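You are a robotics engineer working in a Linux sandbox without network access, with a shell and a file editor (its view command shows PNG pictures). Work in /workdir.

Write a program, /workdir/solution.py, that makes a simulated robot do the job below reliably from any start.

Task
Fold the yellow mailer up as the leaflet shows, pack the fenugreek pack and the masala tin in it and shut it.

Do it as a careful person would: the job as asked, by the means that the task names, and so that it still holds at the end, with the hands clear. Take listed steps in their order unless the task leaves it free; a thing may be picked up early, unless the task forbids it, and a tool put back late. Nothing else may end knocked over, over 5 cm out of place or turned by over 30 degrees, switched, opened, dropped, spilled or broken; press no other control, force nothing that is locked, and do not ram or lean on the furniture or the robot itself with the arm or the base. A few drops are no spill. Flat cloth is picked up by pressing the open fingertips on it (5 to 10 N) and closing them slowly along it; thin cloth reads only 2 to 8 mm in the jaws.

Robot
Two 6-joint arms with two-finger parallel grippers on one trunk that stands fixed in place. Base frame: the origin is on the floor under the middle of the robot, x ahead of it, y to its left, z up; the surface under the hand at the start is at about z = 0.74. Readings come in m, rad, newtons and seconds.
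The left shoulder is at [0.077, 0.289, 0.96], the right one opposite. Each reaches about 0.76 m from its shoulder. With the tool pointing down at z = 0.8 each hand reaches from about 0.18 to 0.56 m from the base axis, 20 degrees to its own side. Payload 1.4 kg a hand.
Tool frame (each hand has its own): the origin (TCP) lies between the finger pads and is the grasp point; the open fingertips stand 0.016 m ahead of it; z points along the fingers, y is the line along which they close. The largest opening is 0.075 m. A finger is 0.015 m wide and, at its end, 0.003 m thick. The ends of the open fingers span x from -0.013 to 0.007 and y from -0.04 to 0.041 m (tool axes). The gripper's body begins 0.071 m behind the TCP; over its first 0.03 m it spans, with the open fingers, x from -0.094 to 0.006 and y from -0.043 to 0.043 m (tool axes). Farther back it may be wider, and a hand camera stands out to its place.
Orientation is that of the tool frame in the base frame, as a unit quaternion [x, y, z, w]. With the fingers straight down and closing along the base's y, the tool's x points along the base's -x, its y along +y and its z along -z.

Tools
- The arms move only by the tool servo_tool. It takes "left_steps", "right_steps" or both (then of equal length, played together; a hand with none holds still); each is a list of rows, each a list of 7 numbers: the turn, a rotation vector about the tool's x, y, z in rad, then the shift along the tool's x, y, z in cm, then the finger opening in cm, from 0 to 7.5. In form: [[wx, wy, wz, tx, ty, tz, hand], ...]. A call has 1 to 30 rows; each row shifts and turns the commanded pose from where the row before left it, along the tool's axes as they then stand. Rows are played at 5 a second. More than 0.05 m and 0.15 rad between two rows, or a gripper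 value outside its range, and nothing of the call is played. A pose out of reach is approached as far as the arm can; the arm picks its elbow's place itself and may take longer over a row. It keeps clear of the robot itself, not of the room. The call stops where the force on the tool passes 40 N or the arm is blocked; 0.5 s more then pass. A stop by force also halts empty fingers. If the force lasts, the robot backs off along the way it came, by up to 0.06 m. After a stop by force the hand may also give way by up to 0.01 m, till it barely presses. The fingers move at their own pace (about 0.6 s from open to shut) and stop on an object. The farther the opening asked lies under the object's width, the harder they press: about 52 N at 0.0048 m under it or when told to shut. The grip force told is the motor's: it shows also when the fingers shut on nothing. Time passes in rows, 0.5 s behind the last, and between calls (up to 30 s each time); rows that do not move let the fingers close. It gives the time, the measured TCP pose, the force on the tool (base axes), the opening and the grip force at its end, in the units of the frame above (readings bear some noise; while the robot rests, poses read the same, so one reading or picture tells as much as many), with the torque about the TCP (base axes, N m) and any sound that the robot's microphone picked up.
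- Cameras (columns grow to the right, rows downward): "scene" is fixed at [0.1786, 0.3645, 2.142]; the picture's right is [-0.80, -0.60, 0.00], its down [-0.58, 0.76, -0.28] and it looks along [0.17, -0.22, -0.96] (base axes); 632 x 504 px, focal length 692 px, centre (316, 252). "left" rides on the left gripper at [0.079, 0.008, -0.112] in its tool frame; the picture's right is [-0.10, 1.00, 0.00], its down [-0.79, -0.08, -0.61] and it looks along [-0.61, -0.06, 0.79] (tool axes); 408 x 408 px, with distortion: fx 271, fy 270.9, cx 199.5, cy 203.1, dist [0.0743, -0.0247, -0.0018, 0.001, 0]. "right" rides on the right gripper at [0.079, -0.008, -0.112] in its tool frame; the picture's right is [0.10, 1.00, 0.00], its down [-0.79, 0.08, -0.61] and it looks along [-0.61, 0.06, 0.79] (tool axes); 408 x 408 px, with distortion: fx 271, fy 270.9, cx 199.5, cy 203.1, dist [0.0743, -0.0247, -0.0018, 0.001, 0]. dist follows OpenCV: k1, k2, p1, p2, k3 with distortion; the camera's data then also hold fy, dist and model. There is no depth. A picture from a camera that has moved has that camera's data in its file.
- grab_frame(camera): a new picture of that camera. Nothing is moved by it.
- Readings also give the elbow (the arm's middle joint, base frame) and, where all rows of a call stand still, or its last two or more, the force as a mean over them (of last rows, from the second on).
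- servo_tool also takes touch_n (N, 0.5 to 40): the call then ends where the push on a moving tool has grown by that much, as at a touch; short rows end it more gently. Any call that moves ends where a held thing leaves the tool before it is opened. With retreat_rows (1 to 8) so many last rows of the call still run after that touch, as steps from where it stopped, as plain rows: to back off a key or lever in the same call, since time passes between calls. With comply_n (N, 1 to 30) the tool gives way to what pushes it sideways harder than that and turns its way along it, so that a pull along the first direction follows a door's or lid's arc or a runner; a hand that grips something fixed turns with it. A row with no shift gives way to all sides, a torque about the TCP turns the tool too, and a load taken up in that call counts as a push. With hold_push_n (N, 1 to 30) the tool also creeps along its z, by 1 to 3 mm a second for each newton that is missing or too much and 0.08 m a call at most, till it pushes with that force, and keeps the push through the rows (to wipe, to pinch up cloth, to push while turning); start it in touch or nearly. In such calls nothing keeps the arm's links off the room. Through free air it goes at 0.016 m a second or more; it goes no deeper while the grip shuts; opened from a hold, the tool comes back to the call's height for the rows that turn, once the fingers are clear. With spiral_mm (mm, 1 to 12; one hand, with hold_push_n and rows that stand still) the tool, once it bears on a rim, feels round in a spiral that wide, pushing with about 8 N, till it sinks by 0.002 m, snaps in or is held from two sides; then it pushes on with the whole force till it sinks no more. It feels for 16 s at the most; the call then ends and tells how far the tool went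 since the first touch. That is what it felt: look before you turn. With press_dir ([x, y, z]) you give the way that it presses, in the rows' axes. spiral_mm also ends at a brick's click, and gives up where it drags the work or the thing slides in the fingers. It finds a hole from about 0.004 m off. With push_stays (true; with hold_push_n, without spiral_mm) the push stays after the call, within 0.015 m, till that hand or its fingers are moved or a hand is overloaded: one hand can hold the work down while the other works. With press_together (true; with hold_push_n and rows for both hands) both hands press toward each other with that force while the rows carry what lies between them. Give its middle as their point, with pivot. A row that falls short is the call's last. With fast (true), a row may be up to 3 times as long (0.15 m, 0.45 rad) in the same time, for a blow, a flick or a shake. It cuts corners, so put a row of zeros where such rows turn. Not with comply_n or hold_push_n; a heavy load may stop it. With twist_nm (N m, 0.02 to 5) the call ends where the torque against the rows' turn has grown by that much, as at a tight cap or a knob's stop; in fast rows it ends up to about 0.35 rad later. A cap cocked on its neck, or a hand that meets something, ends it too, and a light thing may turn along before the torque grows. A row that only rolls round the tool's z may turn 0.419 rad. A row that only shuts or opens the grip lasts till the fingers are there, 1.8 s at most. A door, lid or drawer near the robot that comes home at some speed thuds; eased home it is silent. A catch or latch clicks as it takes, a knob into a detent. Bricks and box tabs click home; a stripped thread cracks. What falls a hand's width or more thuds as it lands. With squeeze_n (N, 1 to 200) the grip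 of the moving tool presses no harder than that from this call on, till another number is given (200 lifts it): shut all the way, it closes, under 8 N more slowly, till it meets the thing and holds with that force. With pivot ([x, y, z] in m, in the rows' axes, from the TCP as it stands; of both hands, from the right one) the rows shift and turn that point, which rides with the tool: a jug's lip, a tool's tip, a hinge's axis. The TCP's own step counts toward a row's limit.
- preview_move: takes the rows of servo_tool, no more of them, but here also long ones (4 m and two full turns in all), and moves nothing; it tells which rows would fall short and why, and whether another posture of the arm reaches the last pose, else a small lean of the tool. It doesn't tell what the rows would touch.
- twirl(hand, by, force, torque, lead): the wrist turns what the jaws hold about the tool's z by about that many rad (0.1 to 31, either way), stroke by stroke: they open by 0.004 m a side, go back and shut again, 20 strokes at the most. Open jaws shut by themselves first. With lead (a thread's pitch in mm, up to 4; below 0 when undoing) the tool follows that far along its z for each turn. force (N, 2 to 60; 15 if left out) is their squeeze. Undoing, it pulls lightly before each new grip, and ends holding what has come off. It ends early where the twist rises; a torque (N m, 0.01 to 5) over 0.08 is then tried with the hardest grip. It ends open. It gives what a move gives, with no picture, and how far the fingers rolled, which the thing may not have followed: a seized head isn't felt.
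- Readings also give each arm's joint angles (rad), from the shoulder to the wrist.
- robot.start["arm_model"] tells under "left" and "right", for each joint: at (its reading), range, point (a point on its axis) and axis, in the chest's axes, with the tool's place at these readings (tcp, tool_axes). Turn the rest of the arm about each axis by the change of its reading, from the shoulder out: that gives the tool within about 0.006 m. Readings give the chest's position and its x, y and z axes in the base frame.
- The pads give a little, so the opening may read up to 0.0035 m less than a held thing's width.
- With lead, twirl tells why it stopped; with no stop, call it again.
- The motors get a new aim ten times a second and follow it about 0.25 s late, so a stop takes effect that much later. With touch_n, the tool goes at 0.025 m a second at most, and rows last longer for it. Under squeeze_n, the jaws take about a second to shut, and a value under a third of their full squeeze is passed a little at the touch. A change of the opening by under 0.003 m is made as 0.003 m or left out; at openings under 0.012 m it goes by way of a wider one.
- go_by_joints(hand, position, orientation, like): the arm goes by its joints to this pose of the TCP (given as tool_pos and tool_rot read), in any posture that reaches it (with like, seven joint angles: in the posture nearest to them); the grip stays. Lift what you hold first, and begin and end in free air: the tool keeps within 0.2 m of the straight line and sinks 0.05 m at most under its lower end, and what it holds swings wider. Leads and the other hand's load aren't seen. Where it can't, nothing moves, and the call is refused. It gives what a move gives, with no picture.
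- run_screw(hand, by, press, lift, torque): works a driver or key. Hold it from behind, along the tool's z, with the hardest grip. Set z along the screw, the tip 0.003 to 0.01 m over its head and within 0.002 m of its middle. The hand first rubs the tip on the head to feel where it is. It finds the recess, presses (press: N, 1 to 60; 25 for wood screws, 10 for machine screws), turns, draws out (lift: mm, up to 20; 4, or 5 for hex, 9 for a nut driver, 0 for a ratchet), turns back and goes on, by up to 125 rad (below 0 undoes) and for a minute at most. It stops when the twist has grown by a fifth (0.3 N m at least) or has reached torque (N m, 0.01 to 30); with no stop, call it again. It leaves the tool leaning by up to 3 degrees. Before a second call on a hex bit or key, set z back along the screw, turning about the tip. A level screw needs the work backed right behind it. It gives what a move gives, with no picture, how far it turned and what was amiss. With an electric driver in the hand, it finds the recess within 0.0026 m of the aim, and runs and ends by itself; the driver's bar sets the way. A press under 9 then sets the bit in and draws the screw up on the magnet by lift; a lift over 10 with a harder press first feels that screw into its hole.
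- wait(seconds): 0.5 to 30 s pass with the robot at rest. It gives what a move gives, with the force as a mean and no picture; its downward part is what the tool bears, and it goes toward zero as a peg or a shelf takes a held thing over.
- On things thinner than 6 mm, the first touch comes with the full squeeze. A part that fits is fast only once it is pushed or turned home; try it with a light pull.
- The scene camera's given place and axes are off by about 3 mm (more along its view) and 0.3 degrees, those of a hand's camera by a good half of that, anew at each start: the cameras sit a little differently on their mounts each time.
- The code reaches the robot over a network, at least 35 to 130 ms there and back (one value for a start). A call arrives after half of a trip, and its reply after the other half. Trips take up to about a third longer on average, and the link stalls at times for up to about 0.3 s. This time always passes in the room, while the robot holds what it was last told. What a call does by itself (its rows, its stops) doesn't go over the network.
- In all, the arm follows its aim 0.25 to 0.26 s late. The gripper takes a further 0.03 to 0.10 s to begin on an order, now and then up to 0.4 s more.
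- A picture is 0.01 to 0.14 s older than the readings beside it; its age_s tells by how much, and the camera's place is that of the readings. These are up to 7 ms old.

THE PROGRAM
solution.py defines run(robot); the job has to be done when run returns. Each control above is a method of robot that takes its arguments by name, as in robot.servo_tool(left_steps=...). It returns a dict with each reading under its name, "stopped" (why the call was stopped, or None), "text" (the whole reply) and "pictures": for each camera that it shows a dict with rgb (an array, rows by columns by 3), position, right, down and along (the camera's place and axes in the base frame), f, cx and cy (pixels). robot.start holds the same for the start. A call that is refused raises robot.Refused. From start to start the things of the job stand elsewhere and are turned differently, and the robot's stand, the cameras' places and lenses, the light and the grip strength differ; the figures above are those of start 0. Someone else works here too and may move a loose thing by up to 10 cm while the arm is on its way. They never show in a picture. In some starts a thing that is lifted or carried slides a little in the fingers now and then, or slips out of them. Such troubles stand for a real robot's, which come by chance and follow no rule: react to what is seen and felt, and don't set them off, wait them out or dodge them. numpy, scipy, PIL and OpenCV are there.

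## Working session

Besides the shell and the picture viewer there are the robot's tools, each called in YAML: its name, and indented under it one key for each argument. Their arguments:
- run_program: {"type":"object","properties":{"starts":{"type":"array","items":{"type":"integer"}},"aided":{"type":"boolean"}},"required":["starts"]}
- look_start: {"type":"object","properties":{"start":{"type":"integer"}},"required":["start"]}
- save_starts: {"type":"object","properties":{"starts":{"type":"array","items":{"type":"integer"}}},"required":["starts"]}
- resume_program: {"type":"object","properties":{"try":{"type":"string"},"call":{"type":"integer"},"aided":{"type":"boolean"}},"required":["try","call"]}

Start 0 reads:
t: 0.0
left_tool_pos: [0.3111, 0.1147, 0.9511]
left_tool_rot: [0.008, 1.0, -0.005, -0.002]
left_ft_force: [-0.3, -0.3, 0.1]
left_moment: [0.01, 0.0, -0.01]
left_gripper_width: 0.0751
left_gripper_force: 0.1
left_joint angles: [0.557, 0.295, 0.0, 1.6, 1.244, 1.56, 0.541]
left_elbow: [0.1421, 0.2491, 1.213]
right_tool_pos: [0.2636, -0.4661, 0.9674]
right_tool_rot: [0.005, 1.0, -0.002, -0.004]
right_ft_force: [0.4, -0.1, -0.4]
right_moment: [-0.02, 0.0, 0.0]
right_gripper_width: 0.0751
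right_gripper_force: 0.1
right_joint angles: [-0.588, 0.103, 0.0, 1.768, 1.274, 1.578, -0.578]
right_elbow: [0.099, -0.326, 1.2229]
chest position: [0.0001, -0.0001, 0.9599]
chest axes: [[1.0, 0.0, 0.0], [0.0, 1.0, 0.0], [0.0, 0.0, 1.0]]
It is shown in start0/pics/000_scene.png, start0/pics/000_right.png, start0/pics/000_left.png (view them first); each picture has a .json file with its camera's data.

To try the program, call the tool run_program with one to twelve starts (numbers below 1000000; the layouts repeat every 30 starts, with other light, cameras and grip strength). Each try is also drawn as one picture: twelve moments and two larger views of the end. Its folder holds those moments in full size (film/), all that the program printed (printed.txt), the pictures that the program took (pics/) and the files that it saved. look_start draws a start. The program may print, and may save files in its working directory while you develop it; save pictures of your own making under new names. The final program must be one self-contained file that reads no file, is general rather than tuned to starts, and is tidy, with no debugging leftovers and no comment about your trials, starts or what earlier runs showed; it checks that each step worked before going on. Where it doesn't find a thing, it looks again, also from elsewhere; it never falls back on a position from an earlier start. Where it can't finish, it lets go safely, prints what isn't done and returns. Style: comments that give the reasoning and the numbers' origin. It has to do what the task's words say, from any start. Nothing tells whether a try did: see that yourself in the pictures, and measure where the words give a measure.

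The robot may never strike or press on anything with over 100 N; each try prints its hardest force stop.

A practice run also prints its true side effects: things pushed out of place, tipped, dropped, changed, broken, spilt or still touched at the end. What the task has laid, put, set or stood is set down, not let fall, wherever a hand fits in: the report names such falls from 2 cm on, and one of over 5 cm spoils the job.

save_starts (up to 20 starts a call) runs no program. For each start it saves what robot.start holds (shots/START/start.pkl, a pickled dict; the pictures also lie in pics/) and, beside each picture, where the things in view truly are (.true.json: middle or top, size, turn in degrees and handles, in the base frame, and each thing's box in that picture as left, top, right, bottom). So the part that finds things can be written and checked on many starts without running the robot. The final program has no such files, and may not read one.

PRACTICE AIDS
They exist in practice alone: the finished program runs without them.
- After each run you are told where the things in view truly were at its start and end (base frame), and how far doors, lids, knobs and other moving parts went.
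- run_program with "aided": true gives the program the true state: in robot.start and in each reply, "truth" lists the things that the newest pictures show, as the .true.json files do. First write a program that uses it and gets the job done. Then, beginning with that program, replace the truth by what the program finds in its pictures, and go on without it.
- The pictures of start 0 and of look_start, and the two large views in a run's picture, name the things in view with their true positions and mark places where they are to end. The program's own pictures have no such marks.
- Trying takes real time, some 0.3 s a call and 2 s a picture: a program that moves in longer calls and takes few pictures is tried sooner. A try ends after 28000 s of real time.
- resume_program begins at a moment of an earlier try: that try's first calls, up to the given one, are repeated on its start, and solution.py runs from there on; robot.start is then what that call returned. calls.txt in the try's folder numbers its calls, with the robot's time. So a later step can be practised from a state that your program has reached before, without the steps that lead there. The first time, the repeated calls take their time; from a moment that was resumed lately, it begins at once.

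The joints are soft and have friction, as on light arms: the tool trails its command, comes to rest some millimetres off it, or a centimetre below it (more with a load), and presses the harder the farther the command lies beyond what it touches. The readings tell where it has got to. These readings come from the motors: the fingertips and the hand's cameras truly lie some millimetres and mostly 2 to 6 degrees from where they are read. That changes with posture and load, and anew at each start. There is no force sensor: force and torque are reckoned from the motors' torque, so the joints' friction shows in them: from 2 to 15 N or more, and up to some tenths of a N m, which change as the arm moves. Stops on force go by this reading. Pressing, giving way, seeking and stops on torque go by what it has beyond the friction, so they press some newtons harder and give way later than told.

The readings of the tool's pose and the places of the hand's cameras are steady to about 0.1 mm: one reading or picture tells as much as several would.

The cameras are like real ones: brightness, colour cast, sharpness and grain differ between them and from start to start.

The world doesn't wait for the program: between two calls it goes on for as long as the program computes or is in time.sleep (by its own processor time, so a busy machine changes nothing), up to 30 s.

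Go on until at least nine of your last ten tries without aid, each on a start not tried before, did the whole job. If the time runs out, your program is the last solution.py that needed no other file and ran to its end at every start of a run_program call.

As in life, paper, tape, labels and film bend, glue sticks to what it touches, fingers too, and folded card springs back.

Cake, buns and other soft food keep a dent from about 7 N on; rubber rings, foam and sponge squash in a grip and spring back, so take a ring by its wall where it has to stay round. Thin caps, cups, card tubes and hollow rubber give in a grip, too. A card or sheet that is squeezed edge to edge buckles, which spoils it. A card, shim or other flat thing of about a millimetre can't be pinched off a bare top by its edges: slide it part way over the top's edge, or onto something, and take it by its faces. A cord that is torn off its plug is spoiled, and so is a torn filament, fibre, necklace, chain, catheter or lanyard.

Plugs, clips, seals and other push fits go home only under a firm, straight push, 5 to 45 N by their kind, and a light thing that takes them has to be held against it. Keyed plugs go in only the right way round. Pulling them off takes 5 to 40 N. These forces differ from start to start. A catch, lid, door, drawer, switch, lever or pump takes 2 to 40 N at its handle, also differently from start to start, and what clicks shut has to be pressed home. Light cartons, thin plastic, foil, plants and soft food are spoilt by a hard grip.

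```bash
cd /workdir; ls -laR . | head -50; nproc; free -g; python3 -c "import cv2, scipy, numpy; print(cv2.__version__, scipy.__version__, numpy.__version__)"; cat start0/pics/*.json
```

```text
.:
total 16
drwxr-xr-x  4 agent agent 4096 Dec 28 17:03 .
drwxr-xr-x 22 root  root  4096 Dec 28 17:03 ..
drwxr-xr-x  2 agent agent 4096 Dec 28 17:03 pics
drwxr-xr-x  3 agent agent 4096 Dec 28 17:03 start0

./pics:
total 8
drwxr-xr-x 2 agent agent 4096 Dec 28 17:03 .
drwxr-xr-x 4 agent agent 4096 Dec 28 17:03 ..

./start0:
total 12
drwxr-xr-x 3 agent agent 4096 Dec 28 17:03 .
drwxr-xr-x 4 agent agent 4096 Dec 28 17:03 ..
drwxr-xr-x 2 agent agent 4096 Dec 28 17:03 pics

./start0/pics:
total 872
drwxr-xr-x 2 agent agent   4096 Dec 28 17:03 .
drwxr-xr-x 3 agent agent   4096 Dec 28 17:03 ..
-rw-r--r-- 1 agent agent    276 Jan  1  1970 000_left.json
-rw-r--r-- 1 agent agent 241979 Jan  1  1970 000_left.png
-rw-r--r-- 1 agent agent    275 Jan  1  1970 000_right.json
-rw-r--r-- 1 agent agent 179856 Jan  1  1970 000_right.png
-rw-r--r-- 1 agent agent    196 Jan  1  1970 000_scene.json
-rw-r--r-- 1 agent agent 446005 Jan  1  1970 000_scene.png
2
               total        used        free      shared  buff/cache   available
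Mem:               3           0           3           0           0           3
Swap:              0           0           0
4.12.0 1.16.1 2.3.5
{"position": [0.2338, 0.1258, 1.065], "right": [0.1134, 0.9935, -0.0105], "down": [0.7882, -0.0835, 0.6099], "along": [0.605, -0.0775, -0.7925], "f": 271.0, "cx": 199.5, "cy": 203.1, "fy": 270.9, "dist": [0.0743, -0.0247, -0.0018, 0.001, 0], "model": "radial", "age_s": 0.025}{"position": [0.1849, -0.4737, 1.08], "right": [-0.0867, 0.9962, -0.0031], "down": [0.7919, 0.0707, 0.6065], "along": [0.6045, 0.0502, -0.795], "f": 271.0, "cx": 199.5, "cy": 203.1, "fy": 270.9, "dist": [0.0743, -0.0247, -0.0018, 0.001, 0], "model": "radial", "age_s": 0.026}{"position": [0.1786, 0.3645, 2.142], "right": [-0.7969, -0.6042, 0.0], "down": [-0.58, 0.7649, -0.2803], "along": [0.1693, -0.2233, -0.9599], "f": 692.4, "cx": 316.0, "cy": 252.0, "age_s": 0.092}
```

View /workdir/start0/pics/000_scene.png

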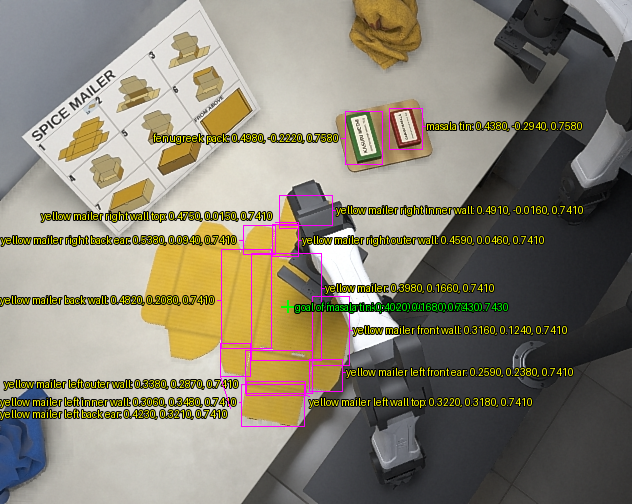

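View /workdir/start0/pics/000_left.png

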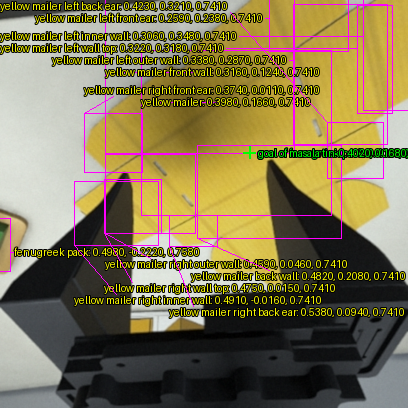

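View /workdir/start0/pics/000_right.png

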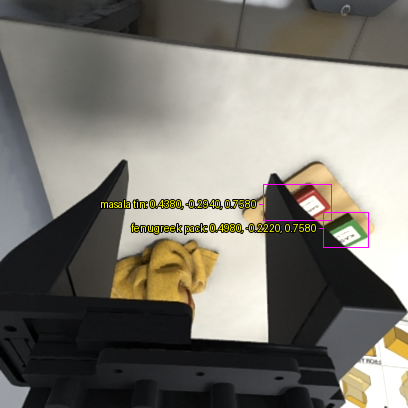

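save_starts:
  starts: [0,1,2,3,4,5,6,7,8,9,10,11,12,13,14,15,16,17,18,19]

```text
shots/0: start.pkl, pics/000_scene.true.json, pics/000_right.true.json, pics/000_left.true.json
shots/1: start.pkl, pics/000_scene.true.json, pics/000_right.true.json, pics/000_left.true.json
shots/2: start.pkl, pics/000_scene.true.json, pics/000_right.true.json, pics/000_left.true.json
shots/3: start.pkl, pics/000_scene.true.json, pics/000_right.true.json, pics/000_left.true.json
shots/4: start.pkl, pics/000_scene.true.json, pics/000_right.true.json, pics/000_left.true.json
shots/5: start.pkl, pics/000_scene.true.json, pics/000_right.true.json, pics/000_left.true.json
shots/6: start.pkl, pics/000_scene.true.json, pics/000_right.true.json, pics/000_left.true.json
shots/7: start.pkl, pics/000_scene.true.json, pics/000_right.true.json, pics/000_left.true.json
shots/8: start.pkl, pics/000_scene.true.json, pics/000_right.true.json, pics/000_left.true.json
shots/9: start.pkl, pics/000_scene.true.json, pics/000_right.true.json, pics/000_left.true.json
shots/10: start.pkl, pics/000_scene.true.json, pics/000_right.true.json, pics/000_left.true.json
shots/11: start.pkl, pics/000_scene.true.json, pics/000_right.true.json, pics/000_left.true.json
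shots/12: start.pkl, pics/000_scene.true.json, pics/000_right.true.json, pics/000_left.true.json
shots/13: start.pkl, pics/000_scene.true.json, pics/000_right.true.json, pics/000_left.true.json
shots/14: start.pkl, pics/000_scene.true.json, pics/000_right.true.json, pics/000_left.true.json
shots/15: start.pkl, pics/000_scene.true.json, pics/000_right.true.json, pics/000_left.true.json
shots/16: start.pkl, pics/000_scene.true.json, pics/000_right.true.json, pics/000_left.true.json
shots/17: start.pkl, pics/000_scene.true.json, pics/000_right.true.json, pics/000_left.true.json
shots/18: start.pkl, pics/000_scene.true.json, pics/000_right.true.json, pics/000_left.true.json
shots/19: start.pkl, pics/000_scene.true.json, pics/000_right.true.json, pics/000_left.true.json
```

```bash
cd /workdir; ls -la shots/0 shots/0/pics; cat shots/0/pics/000_scene.true.json; echo; python3 -c "
import pickle
d=pickle.load(open('shots/0/start.pkl','rb'))
for k,v in d.items():
    if k=='pictures': print({c:list(p.keys()) for c,p in v.items()})
    else: print(k,':',v)
"
```

```text
shots/0:
total 1928
drwxr-xr-x  3 agent agent    4096 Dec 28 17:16 .
drwxr-xr-x 22 agent agent    4096 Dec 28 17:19 ..
drwxr-xr-x  2 agent agent    4096 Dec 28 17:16 pics
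-rw-r--r--  1 agent agent 1959275 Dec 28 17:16 start.pkl

shots/0/pics:
total 852
drwxr-xr-x 2 agent agent   4096 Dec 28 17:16 .
drwxr-xr-x 3 agent agent   4096 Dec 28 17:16 ..
-rw-r--r-- 1 agent agent    276 Jan  1  1970 000_left.json
-rw-r--r-- 1 agent agent 220115 Jan  1  1970 000_left.png
-rw-r--r-- 1 agent agent   3465 Jan  1  1970 000_left.true.json
-rw-r--r-- 1 agent agent    275 Jan  1  1970 000_right.json
-rw-r--r-- 1 agent agent 186430 Jan  1  1970 000_right.png
-rw-r--r-- 1 agent agent   3129 Jan  1  1970 000_right.true.json
-rw-r--r-- 1 agent agent    196 Jan  1  1970 000_scene.json
-rw-r--r-- 1 agent agent 428879 Jan  1  1970 000_scene.png
-rw-r--r-- 1 agent agent   3477 Jan  1  1970 000_scene.true.json
{"time_s": 0.0, "things": [{"name": "yellow mailer", "centre": [0.398, 0.166, 0.741], "size": [0.206, 0.123, 0.003], "yaw": -63.0, "tilt": 0, "foot_top_z": [0.74, 0.743], "box": [251, 253, 321, 360]}, {"name": "fenugreek pack", "centre": [0.498, -0.222, 0.758], "size": [0.11, 0.054, 0.018], "yaw": -40.0, "tilt": 0, "foot_top_z": [0.749, 0.767], "box": [345, 111, 382, 164]}, {"name": "yellow mailer inside", "top": [0.402, 0.168, 0.743], "size": [0.162, 0.096], "yaw": -63.0}, {"name": "masala tin", "centre": [0.438, -0.294, 0.758], "size": [0.085, 0.052, 0.018], "yaw": -40.0, "tilt": 0, "foot_top_z": [0.749, 0.767], "box": [389, 108, 422, 149]}, {"name": "yellow mailer front wall", "centre": [0.316, 0.124, 0.741], "moves": "turns", "axis": [-0.45, 0.89, 0.0], "pivot": [0.344, 0.138, 0.741], "now": 0.0, "shut_open": [90.0, 0.0], "box": [312, 296, 349, 365]}, {"name": "yellow mailer right front ear", "centre": [0.374, 0.011, 0.741], "handles": [[0.388, -0.007, 0.741]], "moves": "turns", "axis": [-0.89, -0.45, 0.0], "pivot": [0.36, 0.035, 0.741], "now": -0.0, "shut_open":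 [90.0, 0.0]}, {"name": "yellow mailer left front ear", "centre": [0.259, 0.238, 0.741], "handles": [[0.253, 0.26, 0.741]], "moves": "turns", "axis": [0.89, 0.45, 0.0], "pivot": [0.27, 0.213, 0.741], "now": -0.0, "shut_open": [90.0, 0.0], "box": [309, 359, 342, 391]}, {"name": "yellow mailer right outer wall", "centre": [0.459, 0.046, 0.741], "moves": "turns", "axis": [-0.89, -0.45, 0.0], "pivot": [0.445, 0.074, 0.741], "now": 0.0, "shut_open": [90.0, 0.0], "box": [272, 224, 298, 256]}, {"name": "yellow mailer left outer wall", "centre": [0.338, 0.287, 0.741], "moves": "turns", "axis": [0.89, 0.45, 0.0], "pivot": [0.352, 0.258, 0.741], "now": 0.0, "shut_open": [90.0, 0.0], "box": [245, 350, 312, 393]}, {"name": "yellow mailer back wall", "centre": [0.482, 0.208, 0.741], "moves": "turns", "axis": [0.45, -0.89, 0.0], "pivot": [0.453, 0.194, 0.741], "now": -0.0, "shut_open": [90.0, 0.0], "box": [221, 249, 271, 348]}, {"name": "yellow mailer right wall top", "centre": [0.475, 0.015, 0.741], "moves": "turns", "axis": [-0.89, -0.45, 0.0], "pivot": [0.474, 0.018, 0.741], "now": 0.0, "shut_open": [90.0, 0.0], "box": [279, 222, 298, 228]}, {"name": "yellow mailer left wall top", "centre": [0.322, 0.318, 0.741], "moves": "turns", "axis": [0.89, 0.45, 0.0], "pivot": [0.323, 0.314, 0.741], "now": 0.0, "shut_open": [90.0, 0.0], "box": [246, 381, 305, 395]}, {"name": "yellow mailer right inner wall", "centre": [0.491, -0.016, 0.741], "handles": [[0.501, -0.037, 0.741]], "moves": "turns", "axis": [-0.89, -0.45, 0.0], "pivot": [0.477, 0.012, 0.741], "now": 0.0, "shut_open": [90.0, 0.0], "box": [279, 195, 332, 225]}, {"name": "yellow mailer right back ear", "centre": [0.538, 0.094, 0.741], "handles": [[0.544, 0.072, 0.741]], "moves": "turns", "axis": [-0.89, -0.45, 0.0], "pivot": [0.527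, 0.119, 0.741], "now": 0.0, "shut_open": [90.0, 0.0], "box": [243, 225, 275, 254]}, {"name": "yellow mailer left inner wall", "centre": [0.306, 0.348, 0.741], "handles": [[0.296, 0.369, 0.741]], "moves": "turns", "axis": [0.89, 0.45, 0.0], "pivot": [0.32, 0.321, 0.741], "now": 0.0, "shut_open": [90.0, 0.0], "box": [241, 384, 304, 426]}, {"name": "yellow mailer left back ear", "centre": [0.423, 0.321, 0.741], "handles": [[0.409, 0.339, 0.741]], "moves": "turns", "axis": [0.89, 0.45, 0.0], "pivot": [0.437, 0.298, 0.741], "now": 0.0, "shut_open": [90.0, 0.0], "box": [220, 343, 250, 376]}]}
stopped : None
text : t: 0.0
left_tool_pos: [0.3111, 0.1147, 0.9511]
left_tool_rot: [0.008, 1.0, -0.005, -0.002]
left_ft_force: [-0.3, -0.3, 0.1]
left_moment: [0.01, 0.0, -0.01]
left_gripper_width: 0.0751
left_gripper_force: 0.1
left_joint angles: [0.557, 0.295, 0.0, 1.6, 1.244, 1.56, 0.541]
left_elbow: [0.1421, 0.2491, 1.213]
right_tool_pos: [0.2636, -0.4661, 0.9674]
right_tool_rot: [0.005, 1.0, -0.002, -0.004]
right_ft_force: [0.4, -0.1, -0.4]
right_moment: [-0.02, 0.0, 0.0]
right_gripper_width: 0.0751
right_gripper_force: 0.1
right_joint angles: [-0.588, 0.103, 0.0, 1.768, 1.274, 1.578, -0.578]
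right_elbow: [0.099, -0.326, 1.2229]
chest position: [0.0001, -0.0001, 0.9599]
chest axes: [[1.0, 0.0, 0.0], [0.0, 1.0, 0.0], [0.0, 0.0, 1.0]]
t : 0.0
left_tool_pos : [0.3111, 0.1147, 0.9511]
left_tool_rot : [0.008, 1.0, -0.005, -0.002]
left_ft_force : [-0.3, -0.3, 0.1]
left_moment : [0.01, 0.0, -0.01]
left_gripper_width : 0.0751
left_gripper_force : 0.1
left_joint angles : [0.557, 0.295, 0.0, 1.6, 1.244, 1.56, 0.541]
left_elbow : [0.1421, 0.2491, 1.213]
right_tool_pos : [0.2636, -0.4661, 0.9674]
right_tool_rot : [0.005, 1.0, -0.002, -0.004]
right_ft_force : [0.4, -0.1, -0.4]
right_moment : [-0.02, 0.0, 0.0]
right_gripper_width : 0.0751
right_gripper_force : 0.1
right_joint angles : [-0.588, 0.103, 0.0, 1.768, 1.274, 1.578, -0.578]
right_elbow : [0.099, -0.326, 1.2229]
chest position : [0.0001, -0.0001, 0.9599]
chest axes : [[1.0, 0.0, 0.0], [0.0, 1.0, 0.0], [0.0, 0.0, 1.0]]
{'scene': ['position', 'right', 'down', 'along', 'f', 'cx', 'cy', 'age_s', 'rgb'], 'right': ['position', 'right', 'down', 'along', 'f', 'cx', 'cy', 'fy', 'dist', 'model', 'age_s', 'rgb'], 'left': ['position', 'right', 'down', 'along', 'f', 'cx', 'cy', 'fy', 'dist', 'model', 'age_s', 'rgb']}
arm_model : {'left': {'at': [0.55711, 0.29566, 0.0, 1.60029, 1.24355, 1.56015, 0.5414], 'range': [[-2.58309, 3.01942], [-1.53589, 2.05949], [0.0, 0.0], [0.03491, 3.05433], [-1.53589, 1.53589], [0.03491, 3.10669], [-2.05949, 2.05949]], 'point': [[0.06, 0.3, -0.0409], [0.077, 0.2894, 0.0], [0.077, 0.2894, 0.0], [0.1423, 0.2487, 0.2525], [0.3556, 0.1159, 0.2311], [0.3893, 0.0949, 0.1572], [0.3556, 0.1154, 0.1218]], 'axis': [[0.0, 0.0, -1.0], [0.5287, 0.8488, 0.0], [0.0, 0.0, 0.0], [0.5287, 0.8488, 0.0], [0.5287, 0.8488, 0.0], [0.8488, -0.5287, 0.0021], [0.0038, 0.0102, 0.9999]], 'slides': [False, False, False, False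, False, False, False], 'tcp': [0.3111, 0.1148, -0.009], 'tool_axes': [[-0.9999, 0.0157, 0.0037], [0.0157, 0.9998, -0.0102], [-0.0038, -0.0102, -0.9999]]}, 'right': {'at': [-0.58818, 0.10367, 0.0, 1.76767, 1.27357, 1.57743, -0.57753], 'range': [[-2.58309, 3.01942], [-1.53589, 2.05949], [0.0, 0.0], [0.03491, 3.05433], [-1.53589, 1.53589], [0.03491, 3.10669], [-2.05949, 2.05949]], 'point': [[0.06, -0.3, -0.0409], [0.0767, -0.3111, 0.0], [0.0767, -0.3111, 0.0], [0.0994, -0.3262, 0.2626], [0.3088, -0.4659, 0.2474], [0.3415, -0.4877, 0.1732], [0.3084, -0.4659, 0.1381]], 'axis': [[0.0, 0.0, 1.0], [0.5548, 0.832, 0.0], [0.0, 0.0, 0.0], [0.5548, 0.832, 0.0], [0.5548, 0.832, 0.0], [-0.832, 0.5548, 0.0033], [-0.0064, -0.0037, -1.0]], 'slides': [False, False, False, False, False, False, False], 'tcp': [0.2636, -0.466, 0.0073], 'tool_axes': [[-0.9999, 0.0107, 0.0063], [0.0106, 0.9999, -0.0037], [-0.0064, -0.0037, -1.0]]}}
```

save_starts:
  starts: [20,21,22,23,24,25,26,27,28,29]

```text
shots/20: start.pkl, pics/000_scene.true.json, pics/000_right.true.json, pics/000_left.true.json
shots/21: start.pkl, pics/000_scene.true.json, pics/000_right.true.json, pics/000_left.true.json
shots/22: start.pkl, pics/000_scene.true.json, pics/000_right.true.json, pics/000_left.true.json
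shots/23: start.pkl, pics/000_scene.true.json, pics/000_right.true.json, pics/000_left.true.json
shots/24: start.pkl, pics/000_scene.true.json, pics/000_right.true.json, pics/000_left.true.json
shots/25: start.pkl, pics/000_scene.true.json, pics/000_right.true.json, pics/000_left.true.json
shots/26: start.pkl, pics/000_scene.true.json, pics/000_right.true.json, pics/000_left.true.json
shots/27: start.pkl, pics/000_scene.true.json, pics/000_right.true.json, pics/000_left.true.json
shots/28: start.pkl, pics/000_scene.true.json, pics/000_right.true.json, pics/000_left.true.json
shots/29: start.pkl, pics/000_scene.true.json, pics/000_right.true.json, pics/000_left.true.json
```

```bash
cd /workdir; mkdir -p v; python3 -c "
import cv2, numpy as np
for k in range(0,30,6):
    ims=[]
    for s in range(k,k+6):
        im=cv2.imread(f'shots/{s}/pics/000_scene.png'); im=cv2.resize(im,(632,504)); cv2.putText(im,str(s),(10,30),0,1,(0,0,255),2); ims.append(im)
    cv2.imwrite(f'v/m{k}.png',np.vstack([np.hstack(ims[:3]),np.hstack(ims[3:])]))
im=cv2.imread('shots/0/pics/000_scene.png')
cv2.imwrite('v/leaf.png',cv2.resize(im[0:240,10:270],None,fx=5,fy=5,interpolation=cv2.INTER_CUBIC))
cv2.imwrite('v/box.png',cv2.resize(im[180:440,120:380],None,fx=4,fy=4,interpolation=cv2.INTER_CUBIC))
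"
python3 - <<'E'
import json
for s in range(30):
    d={t['name']:t for t in json.load(open(f'/workdir/shots/{s}/pics/000_scene.true.json'))['things']}
    m=[k for k in d if k.endswith('mailer')][0]
    print(s,m,d[m]['centre'],d[m]['size'],d[m]['yaw'],[ (k,d[k]['centre'],d[k]['size'],d[k]['yaw']) for k in d if 'mailer' not in k], [k for k in d if 'lid' in k or 'flap' in k])
E
```

```text
0 yellow mailer [0.398, 0.166, 0.741] [0.206, 0.123, 0.003] -63.0 [('fenugreek pack', [0.498, -0.222, 0.758], [0.11, 0.054, 0.018], -40.0), ('masala tin', [0.438, -0.294, 0.758], [0.085, 0.052, 0.018], -40.0)] []Traceback (most recent call last):
  File "<stdin>", line 5, in <module>
KeyError: 'size'
```

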